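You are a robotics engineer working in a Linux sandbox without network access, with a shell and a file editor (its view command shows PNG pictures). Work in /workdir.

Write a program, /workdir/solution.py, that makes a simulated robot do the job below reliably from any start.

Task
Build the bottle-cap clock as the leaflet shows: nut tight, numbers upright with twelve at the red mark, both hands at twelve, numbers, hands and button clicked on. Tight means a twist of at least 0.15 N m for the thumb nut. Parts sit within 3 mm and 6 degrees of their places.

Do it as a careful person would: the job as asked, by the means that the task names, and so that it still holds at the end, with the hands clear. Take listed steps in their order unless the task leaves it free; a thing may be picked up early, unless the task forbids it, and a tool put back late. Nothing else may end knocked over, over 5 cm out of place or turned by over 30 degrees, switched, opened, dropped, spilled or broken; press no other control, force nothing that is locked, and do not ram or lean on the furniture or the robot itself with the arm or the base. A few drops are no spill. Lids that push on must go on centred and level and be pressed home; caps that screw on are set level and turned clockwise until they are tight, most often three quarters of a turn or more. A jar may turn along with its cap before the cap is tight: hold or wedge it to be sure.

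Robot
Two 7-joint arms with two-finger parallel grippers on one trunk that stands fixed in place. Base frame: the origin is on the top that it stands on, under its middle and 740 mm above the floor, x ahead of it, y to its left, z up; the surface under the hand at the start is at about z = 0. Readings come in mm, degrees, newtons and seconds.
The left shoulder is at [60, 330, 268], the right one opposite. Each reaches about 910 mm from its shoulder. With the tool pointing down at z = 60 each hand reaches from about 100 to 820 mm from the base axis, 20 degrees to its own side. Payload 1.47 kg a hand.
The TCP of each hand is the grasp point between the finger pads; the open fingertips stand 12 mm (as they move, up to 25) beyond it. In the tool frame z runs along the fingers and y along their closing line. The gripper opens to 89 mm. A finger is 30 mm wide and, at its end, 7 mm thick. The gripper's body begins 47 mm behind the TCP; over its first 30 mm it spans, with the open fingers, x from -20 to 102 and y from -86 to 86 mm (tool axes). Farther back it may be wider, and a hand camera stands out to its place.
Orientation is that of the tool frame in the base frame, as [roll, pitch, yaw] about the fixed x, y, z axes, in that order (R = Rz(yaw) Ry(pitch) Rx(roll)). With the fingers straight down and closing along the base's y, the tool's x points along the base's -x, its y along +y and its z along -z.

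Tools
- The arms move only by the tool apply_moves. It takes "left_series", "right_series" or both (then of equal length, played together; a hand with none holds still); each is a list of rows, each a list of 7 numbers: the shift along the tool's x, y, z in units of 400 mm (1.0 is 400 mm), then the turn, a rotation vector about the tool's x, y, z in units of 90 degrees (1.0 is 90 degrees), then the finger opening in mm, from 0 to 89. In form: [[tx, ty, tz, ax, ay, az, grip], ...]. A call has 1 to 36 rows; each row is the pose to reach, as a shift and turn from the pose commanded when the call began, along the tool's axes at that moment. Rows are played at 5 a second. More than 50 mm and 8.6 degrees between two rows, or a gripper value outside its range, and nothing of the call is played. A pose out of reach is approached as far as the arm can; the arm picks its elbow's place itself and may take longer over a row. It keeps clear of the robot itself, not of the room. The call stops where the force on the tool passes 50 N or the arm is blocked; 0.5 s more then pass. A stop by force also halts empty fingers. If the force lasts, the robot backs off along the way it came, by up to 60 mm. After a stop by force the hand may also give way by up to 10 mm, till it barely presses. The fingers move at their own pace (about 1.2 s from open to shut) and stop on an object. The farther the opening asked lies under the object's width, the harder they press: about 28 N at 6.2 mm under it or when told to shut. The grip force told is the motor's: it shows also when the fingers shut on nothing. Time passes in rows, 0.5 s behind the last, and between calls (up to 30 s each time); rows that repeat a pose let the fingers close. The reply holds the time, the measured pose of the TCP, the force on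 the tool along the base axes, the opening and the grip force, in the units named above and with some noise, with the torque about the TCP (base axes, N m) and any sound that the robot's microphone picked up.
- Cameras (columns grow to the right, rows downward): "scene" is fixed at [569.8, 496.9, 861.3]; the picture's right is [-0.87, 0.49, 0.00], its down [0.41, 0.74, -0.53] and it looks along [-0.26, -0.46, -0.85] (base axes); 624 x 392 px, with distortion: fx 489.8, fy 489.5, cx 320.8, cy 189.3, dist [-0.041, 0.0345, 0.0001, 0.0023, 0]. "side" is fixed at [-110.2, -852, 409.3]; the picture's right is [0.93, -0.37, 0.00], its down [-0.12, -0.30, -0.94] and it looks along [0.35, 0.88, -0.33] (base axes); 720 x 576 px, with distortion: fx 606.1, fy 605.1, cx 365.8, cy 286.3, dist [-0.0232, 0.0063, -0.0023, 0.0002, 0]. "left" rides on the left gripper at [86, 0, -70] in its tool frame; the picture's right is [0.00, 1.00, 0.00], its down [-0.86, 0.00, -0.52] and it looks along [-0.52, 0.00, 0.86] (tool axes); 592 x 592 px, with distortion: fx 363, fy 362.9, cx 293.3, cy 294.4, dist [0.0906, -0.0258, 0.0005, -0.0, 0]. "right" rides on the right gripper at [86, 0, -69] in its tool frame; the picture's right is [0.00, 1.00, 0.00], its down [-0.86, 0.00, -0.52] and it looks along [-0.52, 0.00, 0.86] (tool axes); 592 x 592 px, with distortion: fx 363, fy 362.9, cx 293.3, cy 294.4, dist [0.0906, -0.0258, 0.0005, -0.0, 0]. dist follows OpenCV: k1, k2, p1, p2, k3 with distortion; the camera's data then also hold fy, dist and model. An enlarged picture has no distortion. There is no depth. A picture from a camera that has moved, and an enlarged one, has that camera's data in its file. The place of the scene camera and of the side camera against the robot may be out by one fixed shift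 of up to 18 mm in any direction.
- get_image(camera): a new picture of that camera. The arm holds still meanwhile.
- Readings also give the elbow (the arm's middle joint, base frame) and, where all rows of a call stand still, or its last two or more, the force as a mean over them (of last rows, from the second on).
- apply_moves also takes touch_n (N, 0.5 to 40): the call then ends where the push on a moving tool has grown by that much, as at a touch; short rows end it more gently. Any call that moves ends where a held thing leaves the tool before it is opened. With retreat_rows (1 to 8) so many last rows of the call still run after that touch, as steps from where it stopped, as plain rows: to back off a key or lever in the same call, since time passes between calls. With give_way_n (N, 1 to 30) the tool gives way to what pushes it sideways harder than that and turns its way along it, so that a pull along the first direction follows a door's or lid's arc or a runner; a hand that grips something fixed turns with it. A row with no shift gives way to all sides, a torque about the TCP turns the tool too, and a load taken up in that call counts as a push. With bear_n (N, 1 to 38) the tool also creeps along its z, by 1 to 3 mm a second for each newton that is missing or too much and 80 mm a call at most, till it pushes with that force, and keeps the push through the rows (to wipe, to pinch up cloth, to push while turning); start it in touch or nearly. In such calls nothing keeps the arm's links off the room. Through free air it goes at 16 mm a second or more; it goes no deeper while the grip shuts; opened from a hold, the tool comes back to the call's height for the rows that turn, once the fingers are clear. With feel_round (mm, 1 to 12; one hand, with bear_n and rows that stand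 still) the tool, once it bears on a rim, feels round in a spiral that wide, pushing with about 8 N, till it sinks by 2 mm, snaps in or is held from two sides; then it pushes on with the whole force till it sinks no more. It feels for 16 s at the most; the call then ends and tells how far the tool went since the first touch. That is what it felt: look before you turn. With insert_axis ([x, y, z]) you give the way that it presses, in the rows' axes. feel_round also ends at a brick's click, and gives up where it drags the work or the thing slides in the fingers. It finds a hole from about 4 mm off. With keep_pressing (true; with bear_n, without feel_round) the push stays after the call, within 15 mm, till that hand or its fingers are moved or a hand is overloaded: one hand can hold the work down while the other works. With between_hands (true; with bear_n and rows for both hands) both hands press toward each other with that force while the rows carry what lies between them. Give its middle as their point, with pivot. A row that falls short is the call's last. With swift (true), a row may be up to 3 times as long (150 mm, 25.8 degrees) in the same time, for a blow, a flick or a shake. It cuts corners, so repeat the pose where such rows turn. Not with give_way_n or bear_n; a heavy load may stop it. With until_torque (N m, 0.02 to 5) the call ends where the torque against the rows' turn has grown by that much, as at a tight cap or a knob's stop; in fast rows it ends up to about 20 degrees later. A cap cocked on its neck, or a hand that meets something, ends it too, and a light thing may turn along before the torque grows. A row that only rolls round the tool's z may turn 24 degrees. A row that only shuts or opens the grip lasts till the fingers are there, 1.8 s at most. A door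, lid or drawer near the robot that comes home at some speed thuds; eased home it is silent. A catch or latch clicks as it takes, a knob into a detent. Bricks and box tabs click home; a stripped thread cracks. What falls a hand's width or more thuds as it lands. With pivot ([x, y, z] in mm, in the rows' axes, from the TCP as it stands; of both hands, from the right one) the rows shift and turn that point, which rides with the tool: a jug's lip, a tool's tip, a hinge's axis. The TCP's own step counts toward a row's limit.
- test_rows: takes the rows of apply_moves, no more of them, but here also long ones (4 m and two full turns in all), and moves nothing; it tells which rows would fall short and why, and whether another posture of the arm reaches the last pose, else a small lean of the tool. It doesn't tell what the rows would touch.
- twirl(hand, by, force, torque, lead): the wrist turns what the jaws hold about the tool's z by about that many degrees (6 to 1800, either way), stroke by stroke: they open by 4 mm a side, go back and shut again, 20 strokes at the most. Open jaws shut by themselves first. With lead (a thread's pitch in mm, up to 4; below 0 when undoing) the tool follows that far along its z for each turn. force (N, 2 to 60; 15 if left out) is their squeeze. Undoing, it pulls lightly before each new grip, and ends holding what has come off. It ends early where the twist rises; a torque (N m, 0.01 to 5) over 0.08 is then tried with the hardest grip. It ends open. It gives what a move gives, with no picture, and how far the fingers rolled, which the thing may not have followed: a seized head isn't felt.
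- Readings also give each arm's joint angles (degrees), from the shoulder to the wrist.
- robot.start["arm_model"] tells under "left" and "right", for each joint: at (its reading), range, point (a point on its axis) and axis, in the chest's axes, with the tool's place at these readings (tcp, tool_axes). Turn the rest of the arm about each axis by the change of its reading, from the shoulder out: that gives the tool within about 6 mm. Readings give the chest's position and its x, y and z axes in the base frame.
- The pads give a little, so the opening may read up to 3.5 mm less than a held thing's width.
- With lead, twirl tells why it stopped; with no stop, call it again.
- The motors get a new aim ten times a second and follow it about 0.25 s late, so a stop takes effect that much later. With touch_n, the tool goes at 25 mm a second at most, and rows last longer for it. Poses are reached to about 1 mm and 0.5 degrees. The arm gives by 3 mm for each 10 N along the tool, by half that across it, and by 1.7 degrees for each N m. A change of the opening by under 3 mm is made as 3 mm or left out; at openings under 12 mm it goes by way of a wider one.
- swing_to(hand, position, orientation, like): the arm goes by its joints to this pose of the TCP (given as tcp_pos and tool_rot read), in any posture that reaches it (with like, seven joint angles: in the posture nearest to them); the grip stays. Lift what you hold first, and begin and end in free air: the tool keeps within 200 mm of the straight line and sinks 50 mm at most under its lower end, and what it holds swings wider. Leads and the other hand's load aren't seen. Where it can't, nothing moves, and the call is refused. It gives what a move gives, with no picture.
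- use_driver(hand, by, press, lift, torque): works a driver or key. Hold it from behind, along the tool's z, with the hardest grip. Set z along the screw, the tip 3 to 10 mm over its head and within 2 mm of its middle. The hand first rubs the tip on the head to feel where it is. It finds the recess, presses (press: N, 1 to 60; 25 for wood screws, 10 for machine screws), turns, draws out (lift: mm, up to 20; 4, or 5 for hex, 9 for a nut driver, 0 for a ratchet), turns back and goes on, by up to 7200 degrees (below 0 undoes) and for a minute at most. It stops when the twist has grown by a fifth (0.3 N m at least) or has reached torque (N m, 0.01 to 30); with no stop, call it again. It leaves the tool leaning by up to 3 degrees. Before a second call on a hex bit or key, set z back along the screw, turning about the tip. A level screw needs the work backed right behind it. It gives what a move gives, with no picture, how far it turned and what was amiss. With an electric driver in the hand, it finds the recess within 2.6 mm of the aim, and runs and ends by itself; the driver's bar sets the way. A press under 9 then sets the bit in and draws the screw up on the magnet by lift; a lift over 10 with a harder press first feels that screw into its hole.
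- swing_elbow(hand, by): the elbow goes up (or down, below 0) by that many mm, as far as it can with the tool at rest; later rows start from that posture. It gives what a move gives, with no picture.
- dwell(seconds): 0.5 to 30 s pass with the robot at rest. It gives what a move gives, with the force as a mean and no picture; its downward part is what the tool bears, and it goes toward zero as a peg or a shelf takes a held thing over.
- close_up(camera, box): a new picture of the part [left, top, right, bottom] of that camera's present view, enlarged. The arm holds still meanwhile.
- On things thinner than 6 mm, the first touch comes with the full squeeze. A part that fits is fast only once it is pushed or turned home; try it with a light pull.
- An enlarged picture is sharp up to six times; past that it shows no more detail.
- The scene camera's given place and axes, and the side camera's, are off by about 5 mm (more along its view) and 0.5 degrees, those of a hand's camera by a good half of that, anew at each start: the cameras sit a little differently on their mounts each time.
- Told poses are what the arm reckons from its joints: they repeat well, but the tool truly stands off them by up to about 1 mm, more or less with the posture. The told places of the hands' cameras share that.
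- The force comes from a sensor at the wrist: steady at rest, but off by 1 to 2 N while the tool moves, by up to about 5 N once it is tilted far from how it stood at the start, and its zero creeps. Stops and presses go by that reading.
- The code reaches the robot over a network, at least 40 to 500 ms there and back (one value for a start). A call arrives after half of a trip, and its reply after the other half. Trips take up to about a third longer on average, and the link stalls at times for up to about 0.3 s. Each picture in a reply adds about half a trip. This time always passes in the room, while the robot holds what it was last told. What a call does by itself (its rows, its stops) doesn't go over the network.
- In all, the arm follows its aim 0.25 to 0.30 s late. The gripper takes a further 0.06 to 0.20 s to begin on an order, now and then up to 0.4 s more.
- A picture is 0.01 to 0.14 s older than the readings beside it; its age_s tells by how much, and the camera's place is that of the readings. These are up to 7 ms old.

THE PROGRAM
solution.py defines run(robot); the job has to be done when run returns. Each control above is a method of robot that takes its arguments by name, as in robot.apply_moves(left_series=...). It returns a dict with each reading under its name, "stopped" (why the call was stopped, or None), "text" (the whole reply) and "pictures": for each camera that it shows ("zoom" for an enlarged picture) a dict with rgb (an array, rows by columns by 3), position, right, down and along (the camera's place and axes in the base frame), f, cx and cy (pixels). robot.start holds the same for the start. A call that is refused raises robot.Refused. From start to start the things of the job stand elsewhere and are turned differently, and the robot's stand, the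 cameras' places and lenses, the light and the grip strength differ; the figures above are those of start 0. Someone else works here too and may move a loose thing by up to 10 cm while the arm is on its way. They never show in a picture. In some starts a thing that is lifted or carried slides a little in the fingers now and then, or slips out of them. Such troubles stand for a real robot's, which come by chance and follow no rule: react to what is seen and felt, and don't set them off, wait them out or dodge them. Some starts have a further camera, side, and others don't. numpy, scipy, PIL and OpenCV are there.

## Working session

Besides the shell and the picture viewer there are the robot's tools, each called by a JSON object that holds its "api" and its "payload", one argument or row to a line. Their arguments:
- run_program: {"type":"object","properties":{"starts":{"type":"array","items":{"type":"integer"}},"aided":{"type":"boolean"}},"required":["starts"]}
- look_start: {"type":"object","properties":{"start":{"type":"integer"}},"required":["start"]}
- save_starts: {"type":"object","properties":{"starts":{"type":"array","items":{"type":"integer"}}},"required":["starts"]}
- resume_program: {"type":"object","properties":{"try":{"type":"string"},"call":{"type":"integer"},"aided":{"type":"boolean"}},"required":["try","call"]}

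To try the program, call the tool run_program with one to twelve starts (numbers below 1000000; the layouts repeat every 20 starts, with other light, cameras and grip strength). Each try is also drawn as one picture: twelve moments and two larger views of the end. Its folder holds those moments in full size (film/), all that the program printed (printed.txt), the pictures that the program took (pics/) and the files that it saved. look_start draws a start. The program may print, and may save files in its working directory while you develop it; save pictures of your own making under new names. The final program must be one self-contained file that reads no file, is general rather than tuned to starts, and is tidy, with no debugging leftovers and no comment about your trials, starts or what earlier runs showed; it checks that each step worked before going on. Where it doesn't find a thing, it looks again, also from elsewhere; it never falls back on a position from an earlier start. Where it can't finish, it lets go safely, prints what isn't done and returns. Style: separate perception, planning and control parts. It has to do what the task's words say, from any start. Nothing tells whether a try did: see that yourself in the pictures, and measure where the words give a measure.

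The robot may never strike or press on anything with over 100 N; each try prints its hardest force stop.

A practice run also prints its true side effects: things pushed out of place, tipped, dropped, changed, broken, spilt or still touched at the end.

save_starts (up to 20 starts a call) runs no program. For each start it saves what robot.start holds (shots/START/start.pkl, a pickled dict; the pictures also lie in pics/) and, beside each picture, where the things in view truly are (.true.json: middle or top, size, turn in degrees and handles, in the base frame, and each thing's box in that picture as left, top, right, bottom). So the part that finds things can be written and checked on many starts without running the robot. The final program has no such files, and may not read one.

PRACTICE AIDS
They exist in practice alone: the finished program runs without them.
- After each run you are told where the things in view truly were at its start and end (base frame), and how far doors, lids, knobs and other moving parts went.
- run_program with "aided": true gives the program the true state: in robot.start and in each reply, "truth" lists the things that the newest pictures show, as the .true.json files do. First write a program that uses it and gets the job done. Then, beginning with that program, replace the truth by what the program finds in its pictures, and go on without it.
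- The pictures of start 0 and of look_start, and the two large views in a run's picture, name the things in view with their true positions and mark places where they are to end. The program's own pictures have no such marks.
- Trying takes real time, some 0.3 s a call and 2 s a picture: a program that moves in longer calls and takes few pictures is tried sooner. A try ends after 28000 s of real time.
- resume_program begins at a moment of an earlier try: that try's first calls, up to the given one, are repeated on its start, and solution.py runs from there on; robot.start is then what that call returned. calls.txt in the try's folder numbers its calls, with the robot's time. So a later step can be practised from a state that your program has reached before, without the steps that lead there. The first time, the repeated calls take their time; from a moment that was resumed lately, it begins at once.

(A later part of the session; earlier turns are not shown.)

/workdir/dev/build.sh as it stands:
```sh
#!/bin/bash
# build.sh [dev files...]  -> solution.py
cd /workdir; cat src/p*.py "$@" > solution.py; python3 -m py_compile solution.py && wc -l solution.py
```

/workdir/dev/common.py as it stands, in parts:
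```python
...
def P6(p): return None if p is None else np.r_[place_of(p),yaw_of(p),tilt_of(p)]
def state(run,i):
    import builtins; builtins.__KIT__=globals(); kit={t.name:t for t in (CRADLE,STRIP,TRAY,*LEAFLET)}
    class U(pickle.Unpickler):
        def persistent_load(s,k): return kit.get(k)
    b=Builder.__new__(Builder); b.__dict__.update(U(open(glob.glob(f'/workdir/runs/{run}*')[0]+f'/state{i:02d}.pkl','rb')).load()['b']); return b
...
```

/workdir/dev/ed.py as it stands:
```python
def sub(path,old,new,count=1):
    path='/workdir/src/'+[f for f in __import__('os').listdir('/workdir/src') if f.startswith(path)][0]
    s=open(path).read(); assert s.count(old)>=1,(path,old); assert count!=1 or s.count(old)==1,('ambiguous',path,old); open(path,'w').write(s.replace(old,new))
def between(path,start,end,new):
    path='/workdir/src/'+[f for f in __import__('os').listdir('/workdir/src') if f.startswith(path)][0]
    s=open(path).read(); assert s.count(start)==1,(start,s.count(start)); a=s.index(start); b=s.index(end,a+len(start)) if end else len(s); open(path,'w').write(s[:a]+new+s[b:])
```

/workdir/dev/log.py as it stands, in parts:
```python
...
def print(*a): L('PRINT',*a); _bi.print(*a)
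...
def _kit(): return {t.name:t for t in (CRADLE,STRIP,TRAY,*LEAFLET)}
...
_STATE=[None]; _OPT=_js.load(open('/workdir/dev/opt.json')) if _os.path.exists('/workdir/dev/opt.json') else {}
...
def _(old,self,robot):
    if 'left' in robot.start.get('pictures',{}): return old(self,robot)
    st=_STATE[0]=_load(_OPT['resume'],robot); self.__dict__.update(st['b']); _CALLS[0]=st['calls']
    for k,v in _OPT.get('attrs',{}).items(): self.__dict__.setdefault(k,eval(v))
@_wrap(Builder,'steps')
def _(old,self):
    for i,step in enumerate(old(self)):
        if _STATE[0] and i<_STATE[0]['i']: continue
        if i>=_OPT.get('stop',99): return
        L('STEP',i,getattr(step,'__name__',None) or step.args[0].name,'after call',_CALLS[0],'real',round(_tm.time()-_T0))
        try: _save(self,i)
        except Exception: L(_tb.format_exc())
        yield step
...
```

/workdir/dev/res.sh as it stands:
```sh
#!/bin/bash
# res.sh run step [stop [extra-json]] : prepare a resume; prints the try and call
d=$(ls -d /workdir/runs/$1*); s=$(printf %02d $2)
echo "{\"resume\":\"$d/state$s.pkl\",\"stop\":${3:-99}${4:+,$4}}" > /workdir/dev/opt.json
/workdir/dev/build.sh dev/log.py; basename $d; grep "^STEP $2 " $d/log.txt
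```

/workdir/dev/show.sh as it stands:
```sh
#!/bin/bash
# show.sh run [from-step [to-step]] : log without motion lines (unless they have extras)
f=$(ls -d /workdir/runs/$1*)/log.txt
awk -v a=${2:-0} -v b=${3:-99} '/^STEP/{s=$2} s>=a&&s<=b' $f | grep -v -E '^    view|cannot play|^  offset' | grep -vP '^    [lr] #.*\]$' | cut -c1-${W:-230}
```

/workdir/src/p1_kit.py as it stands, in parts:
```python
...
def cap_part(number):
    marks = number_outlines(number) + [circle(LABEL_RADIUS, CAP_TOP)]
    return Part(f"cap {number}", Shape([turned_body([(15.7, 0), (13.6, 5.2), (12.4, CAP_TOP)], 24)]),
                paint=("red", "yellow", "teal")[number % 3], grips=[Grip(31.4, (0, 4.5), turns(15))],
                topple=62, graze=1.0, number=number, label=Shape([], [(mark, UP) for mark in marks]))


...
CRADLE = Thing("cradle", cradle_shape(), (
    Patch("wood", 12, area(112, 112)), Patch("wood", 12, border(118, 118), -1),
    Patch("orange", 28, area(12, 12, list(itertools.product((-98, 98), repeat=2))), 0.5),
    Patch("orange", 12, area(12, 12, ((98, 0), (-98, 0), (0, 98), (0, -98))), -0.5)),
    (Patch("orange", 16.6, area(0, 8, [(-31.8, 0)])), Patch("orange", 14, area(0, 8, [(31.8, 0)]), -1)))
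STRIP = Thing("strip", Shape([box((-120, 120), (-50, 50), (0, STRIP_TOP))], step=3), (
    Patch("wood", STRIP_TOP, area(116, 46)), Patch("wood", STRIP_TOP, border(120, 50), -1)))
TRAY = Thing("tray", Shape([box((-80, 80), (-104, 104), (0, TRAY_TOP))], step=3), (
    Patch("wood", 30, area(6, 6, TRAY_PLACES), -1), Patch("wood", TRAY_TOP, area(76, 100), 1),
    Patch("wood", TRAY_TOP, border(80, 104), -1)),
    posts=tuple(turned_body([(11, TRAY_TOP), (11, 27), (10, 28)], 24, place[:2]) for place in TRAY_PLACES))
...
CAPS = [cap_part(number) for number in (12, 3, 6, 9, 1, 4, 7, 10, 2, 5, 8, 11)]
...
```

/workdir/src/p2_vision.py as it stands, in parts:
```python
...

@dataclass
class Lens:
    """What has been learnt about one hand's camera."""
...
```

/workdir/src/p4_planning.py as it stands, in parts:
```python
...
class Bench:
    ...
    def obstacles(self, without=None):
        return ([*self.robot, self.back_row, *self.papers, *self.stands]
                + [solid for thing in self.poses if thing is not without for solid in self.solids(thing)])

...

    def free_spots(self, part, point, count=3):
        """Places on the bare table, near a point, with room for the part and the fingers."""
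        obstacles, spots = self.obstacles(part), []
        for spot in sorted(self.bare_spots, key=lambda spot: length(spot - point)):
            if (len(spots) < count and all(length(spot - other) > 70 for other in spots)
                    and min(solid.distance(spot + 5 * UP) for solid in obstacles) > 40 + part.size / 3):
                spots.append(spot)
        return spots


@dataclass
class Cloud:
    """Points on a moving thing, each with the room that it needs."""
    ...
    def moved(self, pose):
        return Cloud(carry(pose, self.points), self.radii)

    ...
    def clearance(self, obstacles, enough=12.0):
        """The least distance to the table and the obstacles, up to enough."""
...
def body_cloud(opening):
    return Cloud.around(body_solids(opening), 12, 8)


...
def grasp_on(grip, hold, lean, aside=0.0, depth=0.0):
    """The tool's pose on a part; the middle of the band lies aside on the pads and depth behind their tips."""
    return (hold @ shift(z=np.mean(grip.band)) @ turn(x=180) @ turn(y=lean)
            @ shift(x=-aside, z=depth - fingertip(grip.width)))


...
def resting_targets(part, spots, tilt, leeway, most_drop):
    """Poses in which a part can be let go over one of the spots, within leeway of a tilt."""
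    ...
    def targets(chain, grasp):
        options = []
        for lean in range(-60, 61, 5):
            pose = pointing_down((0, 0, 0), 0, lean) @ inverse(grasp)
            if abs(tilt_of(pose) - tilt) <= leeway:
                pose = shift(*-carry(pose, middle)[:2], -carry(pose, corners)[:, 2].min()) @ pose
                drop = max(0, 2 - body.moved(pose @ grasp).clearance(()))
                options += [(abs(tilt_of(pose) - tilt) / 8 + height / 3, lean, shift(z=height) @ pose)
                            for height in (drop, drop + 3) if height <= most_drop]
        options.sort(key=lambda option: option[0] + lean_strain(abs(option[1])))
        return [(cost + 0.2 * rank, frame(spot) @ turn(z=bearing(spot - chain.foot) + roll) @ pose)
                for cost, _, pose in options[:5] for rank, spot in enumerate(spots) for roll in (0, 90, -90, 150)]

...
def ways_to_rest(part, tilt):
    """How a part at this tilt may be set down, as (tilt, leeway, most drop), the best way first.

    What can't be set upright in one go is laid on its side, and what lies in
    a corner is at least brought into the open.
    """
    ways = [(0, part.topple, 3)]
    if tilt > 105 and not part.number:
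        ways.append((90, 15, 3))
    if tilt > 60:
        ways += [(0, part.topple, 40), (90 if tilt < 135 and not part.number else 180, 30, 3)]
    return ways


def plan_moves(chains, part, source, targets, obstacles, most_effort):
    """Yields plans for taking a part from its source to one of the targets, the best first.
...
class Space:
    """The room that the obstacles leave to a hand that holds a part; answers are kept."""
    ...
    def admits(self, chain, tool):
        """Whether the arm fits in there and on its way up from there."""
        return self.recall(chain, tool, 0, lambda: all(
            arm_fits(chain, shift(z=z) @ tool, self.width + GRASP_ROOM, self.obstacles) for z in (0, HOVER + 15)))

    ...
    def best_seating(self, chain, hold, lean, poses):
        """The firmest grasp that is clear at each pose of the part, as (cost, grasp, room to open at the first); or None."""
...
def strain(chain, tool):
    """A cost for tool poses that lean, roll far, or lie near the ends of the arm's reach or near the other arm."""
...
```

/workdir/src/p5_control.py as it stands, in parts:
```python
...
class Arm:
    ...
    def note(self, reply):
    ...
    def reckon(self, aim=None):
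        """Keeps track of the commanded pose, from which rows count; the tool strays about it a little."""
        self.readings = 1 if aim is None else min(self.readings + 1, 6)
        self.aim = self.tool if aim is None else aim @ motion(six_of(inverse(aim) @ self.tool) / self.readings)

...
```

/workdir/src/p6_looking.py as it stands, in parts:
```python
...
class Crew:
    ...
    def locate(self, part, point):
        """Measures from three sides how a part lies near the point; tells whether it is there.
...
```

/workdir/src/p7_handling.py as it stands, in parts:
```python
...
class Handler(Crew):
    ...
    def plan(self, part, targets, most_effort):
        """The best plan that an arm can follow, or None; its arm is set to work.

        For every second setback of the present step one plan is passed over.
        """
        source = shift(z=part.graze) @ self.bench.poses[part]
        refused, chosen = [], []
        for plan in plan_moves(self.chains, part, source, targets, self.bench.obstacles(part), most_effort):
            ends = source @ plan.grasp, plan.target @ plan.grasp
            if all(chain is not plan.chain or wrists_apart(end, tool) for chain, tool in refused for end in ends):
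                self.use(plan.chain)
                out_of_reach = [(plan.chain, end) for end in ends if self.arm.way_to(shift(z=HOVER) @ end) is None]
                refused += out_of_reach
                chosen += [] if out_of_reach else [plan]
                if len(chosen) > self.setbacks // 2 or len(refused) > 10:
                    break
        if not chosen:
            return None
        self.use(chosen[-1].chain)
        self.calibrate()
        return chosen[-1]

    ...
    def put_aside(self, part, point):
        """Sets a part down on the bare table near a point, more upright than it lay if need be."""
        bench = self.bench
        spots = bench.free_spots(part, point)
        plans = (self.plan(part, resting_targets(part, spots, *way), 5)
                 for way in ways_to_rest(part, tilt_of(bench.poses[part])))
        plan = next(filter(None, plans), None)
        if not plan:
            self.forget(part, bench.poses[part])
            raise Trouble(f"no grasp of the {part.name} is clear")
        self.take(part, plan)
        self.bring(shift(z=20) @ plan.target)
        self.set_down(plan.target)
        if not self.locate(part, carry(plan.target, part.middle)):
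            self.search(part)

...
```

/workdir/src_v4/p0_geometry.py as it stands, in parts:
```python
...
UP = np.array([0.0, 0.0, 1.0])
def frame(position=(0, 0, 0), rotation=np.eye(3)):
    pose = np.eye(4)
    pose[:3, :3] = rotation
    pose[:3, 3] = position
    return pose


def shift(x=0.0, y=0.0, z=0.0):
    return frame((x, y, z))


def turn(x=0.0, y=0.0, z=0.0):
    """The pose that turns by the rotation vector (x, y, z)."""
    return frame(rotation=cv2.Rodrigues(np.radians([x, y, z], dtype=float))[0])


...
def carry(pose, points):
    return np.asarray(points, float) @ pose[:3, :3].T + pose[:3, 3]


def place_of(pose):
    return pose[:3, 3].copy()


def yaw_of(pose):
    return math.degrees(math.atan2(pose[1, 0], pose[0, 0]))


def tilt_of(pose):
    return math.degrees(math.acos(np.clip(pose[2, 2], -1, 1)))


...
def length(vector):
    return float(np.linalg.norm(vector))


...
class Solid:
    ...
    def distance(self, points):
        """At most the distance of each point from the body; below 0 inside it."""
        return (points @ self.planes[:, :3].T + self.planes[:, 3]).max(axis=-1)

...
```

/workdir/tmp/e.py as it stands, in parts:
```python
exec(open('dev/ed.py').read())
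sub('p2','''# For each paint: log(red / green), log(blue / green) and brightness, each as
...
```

```bash
cd /workdir && cat > tmp/a.py <<'E'
exec(open('dev/ed.py').read())
sub('p4','for lean in range(-60, 61, 5):','for lean in range(-70, 71, 5):')
sub('p4','''        ways += [(0, part.topple, 40), (90 if tilt < 135 and not part.number else 180, 30, 3)]
''','''        ways += [(0, part.topple, 40), (0, part.topple, 62), (90 if tilt < 135 and not part.number else 180, 30, 3)]
''')
sub('p1','topple=62, graze','topple=67, graze')
E
python3 tmp/a.py; cat > tmp/b.py <<'E'
exec(open('/workdir/dev/common.py').read())
import time
b=state('038',8); bench=b.bench
cap=[c for c in CAPS if c.number==3][0]
tl=lambda p: np.r_[place_of(p),yaw_of(p),180-tilt_of(p)].round(1)
for pos in ((310,20,6.2),(310,20,5.7),(450,-300,6.7),(200,-100,6.5)):
    src=frame(pos)@turn(x=179.2)
    bench.poses[cap]=src
    spots=bench.free_spots(cap,place_of(src))
    for way in ways_to_rest(cap,180):
        t=time.time(); S=shift(z=cap.graze)@src
        p=next(plan_moves(b.chains,cap,S,resting_targets(cap,spots,*way),bench.obstacles(cap),5),None)
        print(pos,way,p and ('L' if p.chain.foot[1]>0 else 'R',tl(S@p.grasp),tl(p.target@p.grasp),P6(p.target),carry(p.target,cap.corners)[:,2].min()),round(time.time()-t,1))
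        if p: break
E
python3 tmp/b.py
```

```text
(310, 20, 6.2) (0, 67, 3) None 0.8
(310, 20, 6.2) (0, 67, 40) None 0.8
(310, 20, 6.2) (0, 67, 62) None 1.2
(310, 20, 6.2) (180, 30, 3) ('L', array([310. ,  20.3,  26.8, -45. ,   0.8]), array([310. ,  20. ,  26.3, -51.1,   0. ]), array([310.  ,  20.  ,   6.7 ,  -6.11, 180.  ]), np.float64(-8.881784197001252e-16)) 0.2
(310, 20, 5.7) (0, 67, 3) None 0.8
(310, 20, 5.7) (0, 67, 40) None 0.8
(310, 20, 5.7) (0, 67, 62) None 0.9
(310, 20, 5.7) (180, 30, 3) ('L', array([310. ,  20.3,  26.8, -45. ,   0.8]), array([310. ,  20. ,  26.8, -51.1,   0. ]), array([310.  ,  20.  ,   6.7 ,  -6.11, 180.  ]), np.float64(-8.881784197001252e-16)) 0.2
(450, -300, 6.7) (0, 67, 3) None 0.7
(450, -300, 6.7) (0, 67, 40) None 0.7
(450, -300, 6.7) (0, 67, 62) None 2.2
(450, -300, 6.7) (180, 30, 3) ('R', array([ 450. , -299.7,   27.3,    0. ,    0.8]), array([ 450. , -300. ,   26.3,    4.4,    0. ]), array([ 450. , -300. ,    6.7,    4.4,  180. ]), np.float64(-8.881784197001252e-16)) 0.1
(200, -100, 6.5) (0, 67, 3) None 0.7
(200, -100, 6.5) (0, 67, 40) None 0.7
(200, -100, 6.5) (0, 67, 62) None 0.8
(200, -100, 6.5) (180, 30, 3) None 7.3
```

```bash
cd /workdir && cat > tmp/b.py <<'E'
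exec(open('/workdir/dev/common.py').read())
import time
b=state('038',8); bench=b.bench
cap=[c for c in CAPS if c.number==3][0]; grip=cap.grips[0]
print({t.name:P6(p) for t,p in bench.poses.items() if t in (CRADLE,TRAY,STRIP)})
tl=lambda p: np.r_[place_of(p),yaw_of(p),180-tilt_of(p)].round(1)
src=frame((450,-300,6.7))@turn(x=179.2); bench.poses[cap]=src
spots=bench.free_spots(cap,place_of(src)); print(spots)
S=shift(z=1)@src; obs=bench.obstacles(cap); sp=Space(cap,grip,obs); chain=b.arms['right'].chain
T=resting_targets(cap,spots,0,67,62)
n=0
for hold in grip.holds:
    g=grasp_on(grip,hold,-130); opts=T(chain,g)
    bs=sp.best_seating(chain,hold,-130,[S])
    print(round(strain(chain,S@g),1),len(opts),bs and round(bs[0],2),[(round(c,1),sp.admits(chain,t@g),bool(sp.best_seating(chain,hold,-130,[S,t]))) for c,t in opts[:4]] if bs else '')
for c,t in opts[:1]:
    print(tl(t@g),body_cloud(39).moved(t@g).clearance(()),body_cloud(39).moved(t@grasp_on(grip,hold,-130,-11.5,1)).clearance(()))
E
python3 tmp/b.py
```

```text
{'cradle': array([345.57, 200.  ,   0.56,  -0.06,   0.22]), 'tray': array([188.06, -45.22,   0.  ,  30.55,   0.  ]), 'strip': array([ 431.43, -125.81,    0.  ,  -75.78,    0.  ])}
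[array([ 450., -300.,    0.]), array([ 390., -340.,    0.]), array([ 490., -360.,    0.])]
3.9 24 None 
3.8 24 None 
3.7 24 None 
3.7 24 1.79 [(np.float64(27.1), False, False), (np.float64(27.1), False, False), (np.float64(27.1), True, False), (np.float64(27.1), True, False)]
3.6 24 1.73 [(np.float64(27.1), False, False), (np.float64(27.1), False, False), (np.float64(27.1), True, False), (np.float64(27.1), True, False)]
3.6 24 1.66 [(np.float64(27.1), False, False), (np.float64(27.1), False, False), (np.float64(27.1), True, False), (np.float64(27.1), True, False)]
3.6 24 1.58 [(np.float64(27.1), False, False), (np.float64(27.1), False, False), (np.float64(27.1), True, False), (np.float64(27.1), True, False)]
3.5 24 1.66 [(np.float64(27.1), False, False), (np.float64(27.1), False, False), (np.float64(27.1), True, False), (np.float64(27.1), True, False)]
3.5 24 1.73 [(np.float64(27.1), False, False), (np.float64(27.1), False, False), (np.float64(27.1), True, False), (np.float64(27.1), True, False)]
3.5 24 1.79 [(np.float64(27.1), False, False), (np.float64(27.1), False, False), (np.float64(27.1), True, False), (np.float64(27.1), True, False)]
3.5 24 None 
3.6 24 1.93 [(np.float64(27.1), False, False), (np.float64(27.1), False, False), (np.float64(27.1), True, False), (np.float64(27.1), True, False)]
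3.6 24 1.94 [(np.float64(27.1), False, False), (np.float64(27.1), False, False), (np.float64(27.1), True, False), (np.float64(27.1), True, False)]
3.6 24 None 
3.6 24 2.34 [(np.float64(27.1), False, False), (np.float64(27.1), False, False), (np.float64(27.1), True, False), (np.float64(27.1), True, False)]
3.7 24 1.82 [(np.float64(27.1), False, False), (np.float64(27.1), False, False), (np.float64(27.1), True, False), (np.float64(27.1), True, False)]
3.7 24 1.76 [(np.float64(27.1), False, False), (np.float64(27.1), False, False), (np.float64(27.1), True, False), (np.float64(27.1), True, False)]
3.7 24 1.69 [(np.float64(27.1), False, False), (np.float64(27.1), False, False), (np.float64(27.1), True, False), (np.float64(27.1), True, False)]
3.8 24 1.62 [(np.float64(27.1), False, False), (np.float64(27.1), False, False), (np.float64(27.1), True, False), (np.float64(27.1), True, False)]
3.8 24 1.69 [(np.float64(27.1), False, False), (np.float64(27.1), False, False), (np.float64(27.1), True, False), (np.float64(27.1), True, False)]
3.8 24 1.76 [(np.float64(27.1), False, False), (np.float64(27.1), False, False), (np.float64(27.1), True, False), (np.float64(27.1), True, False)]
3.8 24 1.82 [(np.float64(27.1), False, False), (np.float64(27.1), False, False), (np.float64(27.1), True, False), (np.float64(27.1), True, False)]
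3.9 24 None 
3.9 24 None 
[ 473.4 -298.2   82.6    4.4   65. ] 2.0 -8.845157812662165
```

```bash
cd /workdir && cat > tmp/a.py <<'E'
exec(open('dev/ed.py').read())
between('p4','    def free_spots(','@dataclass\nclass Cloud','''    def free_spots(self, part, point, count=3):
        """Places on the bare table with room for the part and the fingers, those near a point and roomy first."""
        places, spots = np.reshape(self.bare_spots, (-1, 3)), []
        room = np.min([solid.distance(places + 5 * UP) for solid in self.obstacles(part)], axis=0)
        order = np.argsort(np.linalg.norm(places - point, axis=1) - 1.5 * np.minimum(room, 110))
        for place in places[order[room[order] > 40 + part.size / 3]]:
            if len(spots) < count and all(length(place - other) > 70 for other in spots):
                spots.append(place)
        return spots


''')
sub('p4','for height in (drop, drop + 3) if height <= most_drop]','for height in drop + np.array([0, 3, 7, 11]) if height <= most_drop]')
sub('p4','for cost, _, pose in options[:5] for','for cost, _, pose in options[:8] for')
sub('p4','(0, part.topple, 62)','(0, part.topple, 72)')
E
python3 tmp/a.py; cat > tmp/b.py <<'E'
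exec(open('/workdir/dev/common.py').read())
import time
b=state('038',8); bench=b.bench
cap=[c for c in CAPS if c.number==3][0]
tl=lambda p: np.r_[place_of(p),yaw_of(p),180-tilt_of(p)].round(1)
for pos in ((310,20,6.2),(310,20,5.7),(450,-300,6.7),(300,-200,6.5),(200,400,6.5)):
    src=frame(pos)@turn(x=179.2)
    bench.poses[cap]=src
    spots=bench.free_spots(cap,place_of(src)); print(spots)
    for way in ways_to_rest(cap,180):
        t=time.time(); S=shift(z=cap.graze)@src
        p=next(plan_moves(b.chains,cap,S,resting_targets(cap,spots,*way),bench.obstacles(cap),5),None)
        print(pos,way,p and ('L' if p.chain.foot[1]>0 else 'R',tl(S@p.grasp),tl(p.target@p.grasp),P6(p.target),carry(p.target,cap.corners)[:,2].min()),round(time.time()-t,1))
        if p: break
E
python3 tmp/b.py
```

```text
[array([310.,  20.,   0.]), array([ 310., -180.,    0.]), array([510.,  20.,   0.])]
(310, 20, 6.2) (0, 67, 3) None 0.7
(310, 20, 6.2) (0, 67, 40) None 0.8
(310, 20, 6.2) (0, 67, 72) ('R', array([312.8,   9.8,  29.2, 104.8,  49.2]), array([ 324.1, -203.6,   82.7,  -59.1,   65. ]), array([ 311.56, -182.6 ,   82.13, -142.59,   65.  ]), np.float64(67.90241282128753)) 1.3
[array([310.,  20.,   0.]), array([ 310., -180.,    0.]), array([510.,  20.,   0.])]
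(310, 20, 5.7) (0, 67, 3) None 0.7
(310, 20, 5.7) (0, 67, 40) None 0.8
(310, 20, 5.7) (0, 67, 72) None 0.9
(310, 20, 5.7) (180, 30, 3) ('L', array([310. ,  20.3,  26.8, -45. ,   0.8]), array([310. ,  20. ,  26.8, -51.1,   0. ]), array([310.  ,  20.  ,   6.7 ,  -6.11, 180.  ]), np.float64(-8.881784197001252e-16)) 0.2
[array([ 430., -340.,    0.]), array([ 370., -380.,    0.]), array([ 510., -360.,    0.])]
(450, -300, 6.7) (0, 67, 3) None 0.7
(450, -300, 6.7) (0, 67, 40) None 0.7
(450, -300, 6.7) (0, 67, 72) ('R', array([ 450. , -310.2,   29.4,   90. ,   49.2]), array([ 429.3, -367. ,   82.5,  -91.5,   65. ]), array([ 429.92, -343.04,   82.13,  178.45,   65.  ]), np.float64(67.90241282128751)) 4.0
[array([ 290., -200.,    0.]), array([ 250., -260.,    0.]), array([ 270., -340.,    0.])]
(300, -200, 6.5) (0, 67, 3) None 0.5
(300, -200, 6.5) (0, 67, 40) None 0.7
(300, -200, 6.5) (0, 67, 72) ('R', array([ 300. , -210.2,   29.2,   90. ,   49.2]), array([ 303.3, -223.5,   82.5,  -60.5,   65. ]), array([ 291.49, -202.64,   82.13, -150.54,   65.  ]), np.float64(67.90241282128751)) 2.3
[array([210., 420.,   0.]), array([270., 380.,   0.]), array([210., 600.,   0.])]
(200, 400, 6.5) (0, 67, 3) None 0.5
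(200, 400, 6.5) (0, 67, 40) None 0.5
(200, 400, 6.5) (0, 67, 72) None 0.6
(200, 400, 6.5) (180, 30, 3) ('L', array([198. , 398.3,  31.1,  44.8,  20.6]), array([208.6, 597.5,  30.3,  60.9,  20. ]), array([210.  , 600.  ,   6.7 ,  15.94, 180.  ]), np.float64(1.7763568394002505e-15)) 2.5
```

```bash
cd /workdir && cat > tmp/a.py <<'E'
exec(open('dev/ed.py').read())
sub('p7','''        source = shift(z=part.graze) @ self.bench.poses[part]
''','''        source = self.bench.poses[part]
        source = shift(z=part.graze - min(carry(source, part.corners)[:, 2].min(), 0)) @ source
''')
s=open('dev/log.py').read()
s=s.replace("if _STATE[0] and i<_STATE[0]['i']: continue","if _STATE[0] and i<_OPT.get('from',_STATE[0]['i']) or i in _OPT.get('skip',()): continue")
open('dev/log.py','w').write(s)
E
python3 tmp/a.py; dev/res.sh 038 8 8 '"from":7'; cat dev/opt.json; grep ^STEP runs/038*/log.txt; head -3 runs/038*/calls.txt; tail -2 runs/038*/calls.txt
```

```text
2782 solution.py
038_start69
STEP 8 cap 6 after call 1557 real 991
{"resume":"/workdir/runs/038_start69/state08.pkl","stop":8,"from":7}
STEP 6 cap 12 after call 257 real 0
STEP 7 cap 3 after call 310 real 53
STEP 8 cap 6 after call 1557 real 991
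STEP 9 cap 9 after call 1648 real 1092
STEP 10 cap 1 after call 1811 real 1281
STEP 11 cap 4 after call 1885 real 1357
1 3.6 s swing_to
2 4.7 s dwell
3 6.4 s swing_to
2046 3046.3 s swing_to
2047 3047.5 s dwell
```

```bash
cd /workdir && awk '/^STEP 7/{p=1} p' runs/038*/log.txt | grep -n -E 'view 1[0-4] |near|INJECT|plan|> ' | head -20 | cut -c1-200; awk '/^STEP 7/{p=1} p' runs/038*/log.txt | grep -B3 -A3 'view 14 ' | cut -c1-200
```

```text
2:  plan cap 3 L grasp [193.2, 49.1, 45.6, -44.4, 0.0] to [345.6, 118.0, 59.6, -60.5, 0.1] part [345.56, 118.0, 37.01, -0.53, 0.07] room 8.0 hold [-0.0, -0.0, 22.59] cpu 0.29
3: > take cap 3
11: > insert cap 3
12:INJECT cap 3 at [309.41, 92.32, 62.39]
15:PRINT Setback: INJECTED drop.
16: > let_go
23: > search cap 3
24: > read_caps
30:    view 10 l #337
33:    view 11 l #340
34: > locate cap 3 [292.81, 48.03, 4.0]
36:    view 12 l #343
38:    view 13 l #346
40:    view 14 l #349
41:  near cap 3 [12, 13, 14] [296.96, 44.74, 6.0, -1.72, 179.35] shown 0.64 cpu 1.59
42: > put_aside cap 3 [296.96, 44.74, 6.0]
43:  plan cap 3 NONE cpu 0.6
44:  plan cap 3 NONE cpu 0.58
45:  plan cap 3 L grasp [296.7, 44.8, 26.6, -46.7, 0.6] to [310.0, 20.0, 27.3, -51.1, 0.0] part [310.0, 20.0, 6.7, -6.11, 180.0] room 8.0 hold [0.0, -0.0, 20.59] cpu 0.21
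46: > take cap 3
    l #345 679.3 [284.8, 56.7, 94.3, -50.4, 0.1] w 88.9 F [0.5, 0.0, 0.3]
    view 13 l #346
    l #348 683.2 [302.4, 55.1, 94.6, -140.3, 0.2] w 88.9 F [0.3, -0.1, 0.3]
    view 14 l #349
  near cap 3 [12, 13, 14] [296.96, 44.74, 6.0, -1.72, 179.35] shown 0.64 cpu 1.59
 > put_aside cap 3 [296.96, 44.74, 6.0]
  plan cap 3 NONE cpu 0.6
```

```bash
cd /workdir && python3 - <<'E'
s=open('dev/log.py').read()
s=s.replace("    for k,v in _OPT.get('attrs',{}).items(): self.__dict__.setdefault(k,eval(v))\n","""    for k,v in _OPT.get('attrs',{}).items(): self.__dict__.setdefault(k,eval(v))
    if 'sync' in _OPT:
        robot.last=r=robot.dwell(seconds=0.5)
        for a in self.arms.values(): a.note(r); a.reckon(); a.opening=min(a.width,89.0)
        self.arm=self.arms[_OPT['sync']]
    if 'exec' in _OPT: exec(_OPT['exec'],_G,dict(self=self,K=_kit()))
""")
open('dev/log.py','w').write(s)
E
dev/res.sh 038 7 8 '"sync":"left","exec":"self.forget(K[\"cap 3\"],frame((297,45,6)))"'; cat dev/opt.json
```

```text
2787 solution.py
038_start69
STEP 7 cap 3 after call 310 real 53
{"resume":"/workdir/runs/038_start69/state07.pkl","stop":8,"sync":"left","exec":"self.forget(K[\"cap 3\"],frame((297,45,6)))"}
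```

{"api": "resume_program", "payload": {
  "try": "038_start69",
  "call": 349
}}

```text
start 69: the program ran to its end; ended at 948 s after 141 calls; force stops 0; side effects: none; picture: runs/039_start69/film.png
truly, at the start (base frame, mm): clock movement middle [215.0, 521.0, 29.0], turned 102.0 degrees; clock face board middle [426.0, 433.0, 42.0], turned -75.0 degrees; steel washer middle [390.0, -43.0, 21.0], turned -76.0 degrees; number cap middle [104.0, -4.0, 26.0], turned -47.0 degrees; number cap middle [130.0, -49.0, 26.0], turned -84.0 degrees; number cap middle [157.0, -94.0, 26.0], turned -54.0 degrees; number cap middle [184.0, -138.0, 26.0], turned -29.0 degrees; number cap middle [148.0, 22.0, 26.0], turned -69.0 degrees; number cap middle [175.0, -22.0, 26.0], turned -41.0 degrees; number cap middle [202.0, -67.0, 26.0], turned -91.0 degrees; number cap middle [228.0, -112.0, 26.0], turned -51.0 degrees; number cap middle [193.0, 49.0, 26.0], turned -74.0 degrees; number cap middle [220.0, 4.0, 26.0], turned -35.0 degrees; number cap middle [246.0, -40.0, 26.0], turned -65.0 degrees; number cap middle [273.0, -85.0, 26.0], turned -24.0 degrees; thumb nut middle [532.0, 87.0, 5.0], turned 167.0 degrees
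truly, at the end (base frame, mm): clock movement middle [357.0, 200.0, 41.0], turned -91.0 degrees; clock face board middle [346.0, 200.0, 35.0], turned -90.0 degrees; steel washer middle [346.0, 200.0, 34.0], turned -38.0 degrees; number cap middle [104.0, -4.0, 26.0], turned -47.0 degrees; number cap middle [130.0, -49.0, 26.0], turned -84.0 degrees; number cap middle [157.0, -94.0, 26.0], turned -54.0 degrees; number cap middle [184.0, -138.0, 26.0], turned -29.0 degrees; number cap middle [148.0, 22.0, 26.0], turned -69.0 degrees; number cap middle [428.0, 200.0, 40.0], turned -90.0 degrees; number cap middle [202.0, -67.0, 26.0], turned -91.0 degrees; number cap middle [228.0, -112.0, 26.0], turned -51.0 degrees; number cap middle [346.0, 118.0, 40.0], turned -90.0 degrees; number cap middle [220.0, 4.0, 26.0], turned -35.0 degrees; number cap middle [246.0, -40.0, 26.0], turned -65.0 degrees; number cap middle [273.0, -85.0, 26.0], turned -24.0 degrees; thumb nut middle [345.0, 200.0, 39.0], turned -144.0 degrees
Not fitted: cap 6, cap 9, cap 1, cap 4, cap 7, cap 10, cap 2, cap 5, cap 8, cap 11, hour hand, minute hand, button.
```

```bash
cd /workdir && W=200 dev/show.sh 039
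```

```text
STEP 7 cap 3 after call 311 real 48
 > search cap 3
 > read_caps
  tray [189.08, -45.31, 0.0, 30.55, 0.0] {6: [247.0, -41.0, 23.0, 26.0], 4: [183.0, -139.0, 23.0, 61.0], 9: [149.0, 22.0, 23.0, 21.0], 7: [104.0, -4.0, 23.0, 41.0], 10: [220.0, 4.0, 23.0, 56.0], 11: [
  tray [188.35, -45.42, 0.0, 30.57, 0.0] {11: [156.0, -93.0, 23.0, 36.0], 4: [183.0, -139.0, 23.0, 61.0], 7: [103.0, -4.0, 23.0, 41.0], 2: [130.0, -49.0, 23.0, 6.0], 1: [228.0, -112.0, 23.0, 41.0], 6:
 > locate cap 3 [297.36, 45.59, 4.0]
  near cap 3 [4, 5, 6] [297.13, 44.72, 5.98, -179.39, 179.42] shown 0.64 cpu 2.47
 > put_aside cap 3 [297.13, 44.72, 5.98]
  plan cap 3 NONE cpu 0.72
  plan cap 3 NONE cpu 0.78
  lens [-1.01, 1.18, -6.8, -0.19, 0.05, -0.03] [0.0, 0.02]
  agree dial [7, 8, 9, 10, 11] [345.63, 199.86, 28.0, -0.27, 0.06] 0.86
  plan cap 3 R grasp [304.4, 37.3, 27.6, 136.3, 49.8] to [323.9, -203.2, 82.5, -59.1, 65.0] part [311.56, -182.6, 82.13, 53.86, 65.0] room 8.0 hold [-9.78, -0.0, 21.89] cpu 2.91
 > take cap 3
  refine cap 3 v [12] [296.78, 44.74, 6.54, -179.39, 179.45] d [0.35, 0.03, -0.56, -0.03, 0.04, -0.0] shown 0.59
 > check_load
  SLID cap 3 v 13 [309.96, -181.94, 103.09, 52.04, 62.16] tool d [-1.27, 1.78, 0.75, 3.6, -3.03, 4.33] shown 0.62
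 > set_down
 > locate cap 3 [310.0, -180.0, 83.55]
  near cap 3 [14, 15, 16] None shown False cpu 2.02
 > search cap 3
 > read_caps
  tray [187.9, -43.85, 0.0, 30.74, 0.0] {4: [184.0, -138.0, 23.0, 61.0], 11: [157.0, -93.0, 23.0, 36.0], 7: [103.0, -4.0, 23.0, 41.0], 9: [148.0, 23.0, 23.0, 21.0], 6: [246.0, -40.0, 23.0, 26.0], 1: [
  tray [188.63, -45.18, 0.0, 30.87, 0.0] {7: [103.0, -4.0, 23.0, 41.0], 9: [148.0, 23.0, 23.0, 21.0], 11: [157.0, -94.0, 23.0, 36.0], 1: [228.0, -111.0, 23.0, 41.0], 2: [130.0, -49.0, 23.0, 6.0], 4: [
 > locate cap 3 [283.55, -126.85, 4.0]
  near cap 3 [20, 21, 22] [285.65, -124.57, 6.36, -174.85, 22.35] shown 1.0 cpu 3.62
 > put_aside cap 3 [285.65, -124.57, 6.36]
  plan cap 3 R grasp [290.8, -133.1, 30.5, 123.5, 22.3] to [310.0, -180.0, 26.1, 30.9, 0.0] part [310.0, -180.0, 0.0, 90.95, 0.0] room 8.0 hold [0.0, -0.0, 26.09] cpu 4.28
 > take cap 3
  refine cap 3 v [23] [285.75, -124.35, 6.7, -174.9, 22.53] d [-0.06, -0.32, 0.27, -0.2, 0.0, -0.05] shown 1.0
 > check_load
  held cap 3 v 24 [308.66, -179.7, 20.31, 91.22, 0.28] tool d [-1.01, -1.04, -0.32, 0.32, 0.02, -0.14] shown 1.0
 > set_down
 > locate cap 3 [310.0, -180.0, 3.35]
  near cap 3 [25, 26, 27] [309.15, -179.63, 0.21, 90.8, 0.85] shown 1.0 cpu 2.86
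  refine cap 3 v [25, 26, 27] [309.23, -179.62, 0.19, 90.82, 0.0] d [0.01, -0.08, -0.02, 0.0, 0.0, 0.02] shown 1.0
  plan cap 3 R grasp [309.2, -179.6, 25.3, 90.8, 0.0] to [345.2, 117.9, 62.3, -0.3, 0.1] part [345.22, 117.86, 37.18, -0.27, 0.06] room 8.0 hold [0.0, -0.0, 25.09] cpu 0.32
 > take cap 3
  refine cap 3 v [28] [309.39, -179.57, 0.44, 90.75, 0.0] d [0.05, -0.17, 0.24, 0.0, 0.0, -0.07] shown 1.0
 > insert cap 3
 > check_load
  held cap 3 v 29 [344.61, 118.05, 49.72, -0.01, 0.72] tool d [-1.11, -0.12, -0.28, -0.6, -0.18, -0.34] shown 1.0
  agree dial [30] [345.49, 199.85, 28.07, -0.27, 0.12] 0.85
    r #434 925.5 [346.3, 117.4, 62.9, -0.6, 0.9] w 31.3 F [-0.4, -0.2, 1.4] stopped in row 6 (right hand): TOUCH
 > aim cap 3
  refine cap 3 v [31] [345.8, 117.87, 38.49, -0.29, 0.18] d [0.41, 0.13, 0.28, -0.15, 0.39, 0.22] shown 1.0
 > touch_top cap 3
 > press_home cap 3
    r #441 935.0 [346.0, 117.8, 67.5, -0.6, 0.1] w 0.0 F [-1.7, -3.2, 10.7] heard: snap
 > confirm cap 3
  refine cap 3 v [32] [345.66, 117.8, 37.75, 0.04, 0.18] d [-0.14, -0.07, -0.74, 0.02, -0.34, 0.33] shown 1.0
PRINT Not fitted: cap 6, cap 9, cap 1, cap 4, cap 7, cap 10, cap 2, cap 5, cap 8, cap 11, hour hand, minute hand, button.
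real 207.11 calls 451 views 32
```

```bash
cd /workdir && cat > tmp/a.py <<'E'
exec(open('dev/ed.py').read())
sub('p7','''        if not self.locate(part, carry(plan.target, part.middle)):
''','''        if not self.locate(part, carry(plan.target, part.middle) - UP * carry(plan.target, part.corners)[:, 2].min()):
''')
E
python3 tmp/a.py; echo '{"drops":{"washer|nut|.* hand|button":[0.8,0.15,1.0],"cap (2|5|8|11)":[0.25,0.2,1.0]},"seed":1}' > dev/opt.json; dev/build.sh dev/log.py; rm -rf src_v5; cp -r src src_v5
```

```text
2787 solution.py
```

{"api": "run_program", "payload": {
  "starts": [82,91,94,95]
}}

```text
start 82: the program ran to its end; ended at 762 s after 449 calls; force stops 0; side effects: none; picture: runs/040_start82/film.png
truly, at the start (base frame, mm): clock movement middle [140.0, 148.0, 29.0], turned 24.0 degrees; clock face board middle [326.0, 283.0, 42.0], turned -89.0 degrees; steel washer middle [411.0, -169.0, 21.0], turned -89.0 degrees; number cap middle [164.0, -215.0, 26.0], turned -62.0 degrees; number cap middle [178.0, -265.0, 26.0], turned -99.0 degrees; number cap middle [193.0, -315.0, 26.0], turned -69.0 degrees; number cap middle [207.0, -365.0, 26.0], turned -44.0 degrees; number cap middle [214.0, -201.0, 26.0], turned -84.0 degrees; number cap middle [228.0, -251.0, 26.0], turned -56.0 degrees; number cap middle [243.0, -301.0, 26.0], turned -106.0 degrees; number cap middle [257.0, -351.0, 26.0], turned -66.0 degrees; number cap middle [264.0, -186.0, 26.0], turned -89.0 degrees; number cap middle [278.0, -236.0, 26.0], turned -50.0 degrees; number cap middle [293.0, -286.0, 26.0], turned -80.0 degrees; number cap middle [307.0, -336.0, 26.0], turned -39.0 degrees; thumb nut middle [477.0, -228.0, 15.0], turned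 104.0 degrees
truly, at the end (base frame, mm): clock movement middle [357.0, 0.0, 41.0], turned -90.0 degrees; clock face board middle [346.0, -1.0, 35.0], turned -90.0 degrees; steel washer middle [438.0, -163.0, 11.0], turned -91.0 degrees; number cap middle [164.0, -215.0, 26.0], turned -62.0 degrees; number cap middle [178.0, -265.0, 26.0], turned -99.0 degrees; number cap middle [193.0, -315.0, 26.0], turned -69.0 degrees; number cap middle [207.0, -365.0, 26.0], turned -44.0 degrees; number cap middle [214.0, -201.0, 26.0], turned -84.0 degrees; number cap middle [228.0, -251.0, 26.0], turned -56.0 degrees; number cap middle [243.0, -301.0, 26.0], turned -106.0 degrees; number cap middle [257.0, -351.0, 26.0], turned -66.0 degrees; number cap middle [264.0, -186.0, 26.0], turned -89.0 degrees; number cap middle [278.0, -236.0, 26.0], turned -50.0 degrees; number cap middle [293.0, -286.0, 26.0], turned -80.0 degrees; number cap middle [307.0, -336.0, 26.0], turned -39.0 degrees; thumb nut middle [478.0, -228.0, 15.0], turned 104.0 degrees
Setback: the board does not sit in the fingers as it was taken.
Setback: INJECTED drop.
Setback: the washer is not in the fingers; they read 16.0 mm.
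Setback: the washer is not in the fingers; they read 15.1 mm.
Setback: the washer is not in the fingers; they read 15.7 mm.
Setback: the washer is not in the fingers; they read 16.0 mm.
Setback: the washer is not in the fingers; they read 15.7 mm.
Setback: the washer is not in the fingers; they read 16.4 mm.
Setback: the washer is not in the fingers; they read 16.0 mm.
Giving up: a step failed 8 times.
Not fitted: washer, nut, cap 12, cap 3, cap 6, cap 9, cap 1, cap 4, cap 7, cap 10, cap 2, cap 5, cap 8, cap 11, hour hand, minute hand, button.

start 91: the program ran to its end; ended at 1637 s after 900 calls; force stops 0; side effects: none; picture: runs/040_start91/film.png
truly, at the start (base frame, mm): clock movement middle [64.0, 159.0, 29.0], turned 108.0 degrees; clock face board middle [396.0, 360.0, 42.0], turned -101.0 degrees; steel washer middle [383.0, -95.0, 21.0], turned -74.0 degrees; number cap middle [172.0, -114.0, 26.0], turned -73.0 degrees; number cap middle [177.0, -166.0, 26.0], turned -110.0 degrees; number cap middle [182.0, -218.0, 26.0], turned -80.0 degrees; number cap middle [187.0, -269.0, 26.0], turned -55.0 degrees; number cap middle [224.0, -109.0, 26.0], turned -95.0 degrees; number cap middle [229.0, -161.0, 26.0], turned -67.0 degrees; number cap middle [234.0, -213.0, 26.0], turned -117.0 degrees; number cap middle [239.0, -264.0, 26.0], turned -77.0 degrees; number cap middle [276.0, -104.0, 26.0], turned -100.0 degrees; number cap middle [281.0, -156.0, 26.0], turned -61.0 degrees; number cap middle [286.0, -208.0, 26.0], turned -91.0 degrees; number cap middle [291.0, -259.0, 26.0], turned -50.0 degrees; thumb nut middle [565.0, -155.0, 5.0], turned 79.0 degrees
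truly, at the end (base frame, mm): clock movement middle [357.0, 100.0, 41.0], turned -90.0 degrees; clock face board middle [344.0, 101.0, 35.0], turned -90.0 degrees; steel washer middle [345.0, 101.0, 34.0], turned -69.0 degrees; number cap middle [273.0, 142.0, 40.0], turned -90.0 degrees; number cap middle [385.0, 30.0, 40.0], turned -90.0 degrees; number cap middle [415.0, 142.0, 40.0], turned -90.0 degrees; number cap middle [303.0, 30.0, 40.0], turned -90.0 degrees; number cap middle [344.0, 183.0, 40.0], turned -90.0 degrees; number cap middle [426.0, 101.0, 40.0], turned -90.0 degrees; number cap middle [273.0, 60.0, 40.0], turned -90.0 degrees; number cap middle [415.0, 60.0, 40.0], turned -90.0 degrees; number cap middle [344.0, 19.0, 40.0], turned -90.0 degrees; number cap middle [385.0, 172.0, 40.0], turned -90.0 degrees; number cap middle [262.0, 101.0, 40.0], turned -90.0 degrees; number cap middle [303.0, 172.0, 40.0], turned -90.0 degrees; thumb nut middle [345.0, 100.0, 39.0], turned 36.0 degrees
Setback: INJECTED drop.
Setback: INJECTED drop.
Setback: INJECTED drop.
Setback: no grasp of the minute hand is clear.
Setback: no grasp of the minute hand is clear.
Setback: no grasp of the minute hand is clear.
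Setback: no grasp of the minute hand is clear.
Setback: no grasp of the minute hand is clear.
Setback: no grasp of the minute hand is clear.
Setback: no grasp of the minute hand is clear.
Giving up: a step failed 8 times.
Not fitted: minute hand, button.

start 94: the program ran to its end; ended at 145 s after 281 calls; force stops 0; side effects: clock movement is still touched; picture: runs/040_start94/film.png
truly, at the start (base frame, mm): clock movement middle [175.0, 318.0, 29.0], turned -119.0 degrees; clock face board middle [433.0, 293.0, 42.0], turned -74.0 degrees; steel washer middle [457.0, -120.0, 21.0], turned -88.0 degrees; number cap middle [252.0, -161.0, 26.0], turned -102.0 degrees; number cap middle [231.0, -208.0, 26.0], turned -139.0 degrees; number cap middle [210.0, -256.0, 26.0], turned -109.0 degrees; number cap middle [189.0, -304.0, 26.0], turned -84.0 degrees; number cap middle [300.0, -182.0, 26.0], turned -124.0 degrees; number cap middle [278.0, -230.0, 26.0], turned -96.0 degrees; number cap middle [257.0, -277.0, 26.0], turned -146.0 degrees; number cap middle [236.0, -325.0, 26.0], turned -106.0 degrees; number cap middle [347.0, -203.0, 26.0], turned -129.0 degrees; number cap middle [326.0, -251.0, 26.0], turned -90.0 degrees; number cap middle [305.0, -298.0, 26.0], turned -120.0 degrees; number cap middle [284.0, -346.0, 26.0], turned -79.0 degrees; thumb nut middle [496.0, -136.0, 15.0], turned 167.0 degrees
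truly, at the end (base frame, mm): clock movement middle [175.0, 318.0, 29.0], turned -119.0 degrees; clock face board middle [433.0, 293.0, 42.0], turned -74.0 degrees; steel washer middle [457.0, -120.0, 21.0], turned -88.0 degrees; number cap middle [252.0, -161.0, 26.0], turned -102.0 degrees; number cap middle [231.0, -208.0, 26.0], turned -139.0 degrees; number cap middle [210.0, -256.0, 26.0], turned -109.0 degrees; number cap middle [189.0, -304.0, 26.0], turned -84.0 degrees; number cap middle [300.0, -182.0, 26.0], turned -124.0 degrees; number cap middle [278.0, -230.0, 26.0], turned -96.0 degrees; number cap middle [257.0, -277.0, 26.0], turned -146.0 degrees; number cap middle [236.0, -325.0, 26.0], turned -106.0 degrees; number cap middle [347.0, -203.0, 26.0], turned -129.0 degrees; number cap middle [326.0, -251.0, 26.0], turned -90.0 degrees; number cap middle [305.0, -298.0, 26.0], turned -120.0 degrees; number cap middle [284.0, -346.0, 26.0], turned -79.0 degrees; thumb nut middle [496.0, -136.0, 15.0], turned 167.0 degrees
Setback: the left arm fell short of its goal.
Setback: the left arm finds no place for the movement.
Setback: the left arm finds no place for the movement.
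Setback: the left arm finds no place for the movement.
Setback: the left arm finds no place for the movement.
Setback: the left arm finds no place for the movement.
Setback: the left arm finds no place for the movement.
Setback: the left arm finds no place for the movement.
Giving up: a step failed 8 times.
While clearing the hands: the left arm finds no place for the movement.
While clearing the hands: the left arm found no clear way up.
Not fitted: movement, board, washer, nut, cap 12, cap 3, cap 6, cap 9, cap 1, cap 4, cap 7, cap 10, cap 2, cap 5, cap 8, cap 11, hour hand, minute hand, button.

start 95: the program ran to its end; ended at 708 s after 385 calls; force stops 0; side effects: none; picture: runs/040_start95/film.png
truly, at the start (base frame, mm): clock movement middle [120.0, 121.0, 29.0], turned 80.0 degrees; clock face board middle [314.0, 336.0, 42.0], turned -129.0 degrees; steel washer middle [429.0, -83.0, 21.0], turned -87.0 degrees; number cap middle [219.0, -71.0, 26.0], turned -87.0 degrees; number cap middle [211.0, -122.0, 26.0], turned -124.0 degrees; number cap middle [202.0, -173.0, 26.0], turned -94.0 degrees; number cap middle [194.0, -225.0, 26.0], turned -69.0 degrees; number cap middle [271.0, -79.0, 26.0], turned -109.0 degrees; number cap middle [262.0, -131.0, 26.0], turned -81.0 degrees; number cap middle [254.0, -182.0, 26.0], turned -131.0 degrees; number cap middle [245.0, -233.0, 26.0], turned -91.0 degrees; number cap middle [322.0, -88.0, 26.0], turned -114.0 degrees; number cap middle [313.0, -139.0, 26.0], turned -75.0 degrees; number cap middle [305.0, -191.0, 26.0], turned -105.0 degrees; number cap middle [296.0, -242.0, 26.0], turned -64.0 degrees; thumb nut middle [503.0, -163.0, 15.0], turned -44.0 degrees
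truly, at the end (base frame, mm): clock movement middle [357.0, 99.0, 41.0], turned -90.0 degrees; clock face board middle [345.0, 100.0, 35.0], turned -90.0 degrees; steel washer middle [399.0, 12.0, 38.0], turned -68.0 degrees; number cap middle [219.0, -71.0, 26.0], turned -87.0 degrees; number cap middle [211.0, -122.0, 26.0], turned -124.0 degrees; number cap middle [202.0, -173.0, 26.0], turned -94.0 degrees; number cap middle [194.0, -225.0, 26.0], turned -69.0 degrees; number cap middle [271.0, -79.0, 26.0], turned -109.0 degrees; number cap middle [262.0, -131.0, 26.0], turned -81.0 degrees; number cap middle [254.0, -182.0, 26.0], turned -131.0 degrees; number cap middle [245.0, -233.0, 26.0], turned -91.0 degrees; number cap middle [322.0, -88.0, 26.0], turned -114.0 degrees; number cap middle [313.0, -139.0, 26.0], turned -75.0 degrees; number cap middle [305.0, -191.0, 26.0], turned -105.0 degrees; number cap middle [296.0, -242.0, 26.0], turned -64.0 degrees; thumb nut middle [503.0, -163.0, 15.0], turned -44.0 degrees
Setback: INJECTED drop.
Giving up: the washer is nowhere to be seen.
Not fitted: washer, nut, cap 12, cap 3, cap 6, cap 9, cap 1, cap 4, cap 7, cap 10, cap 2, cap 5, cap 8, cap 11, hour hand, minute hand, button.
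```

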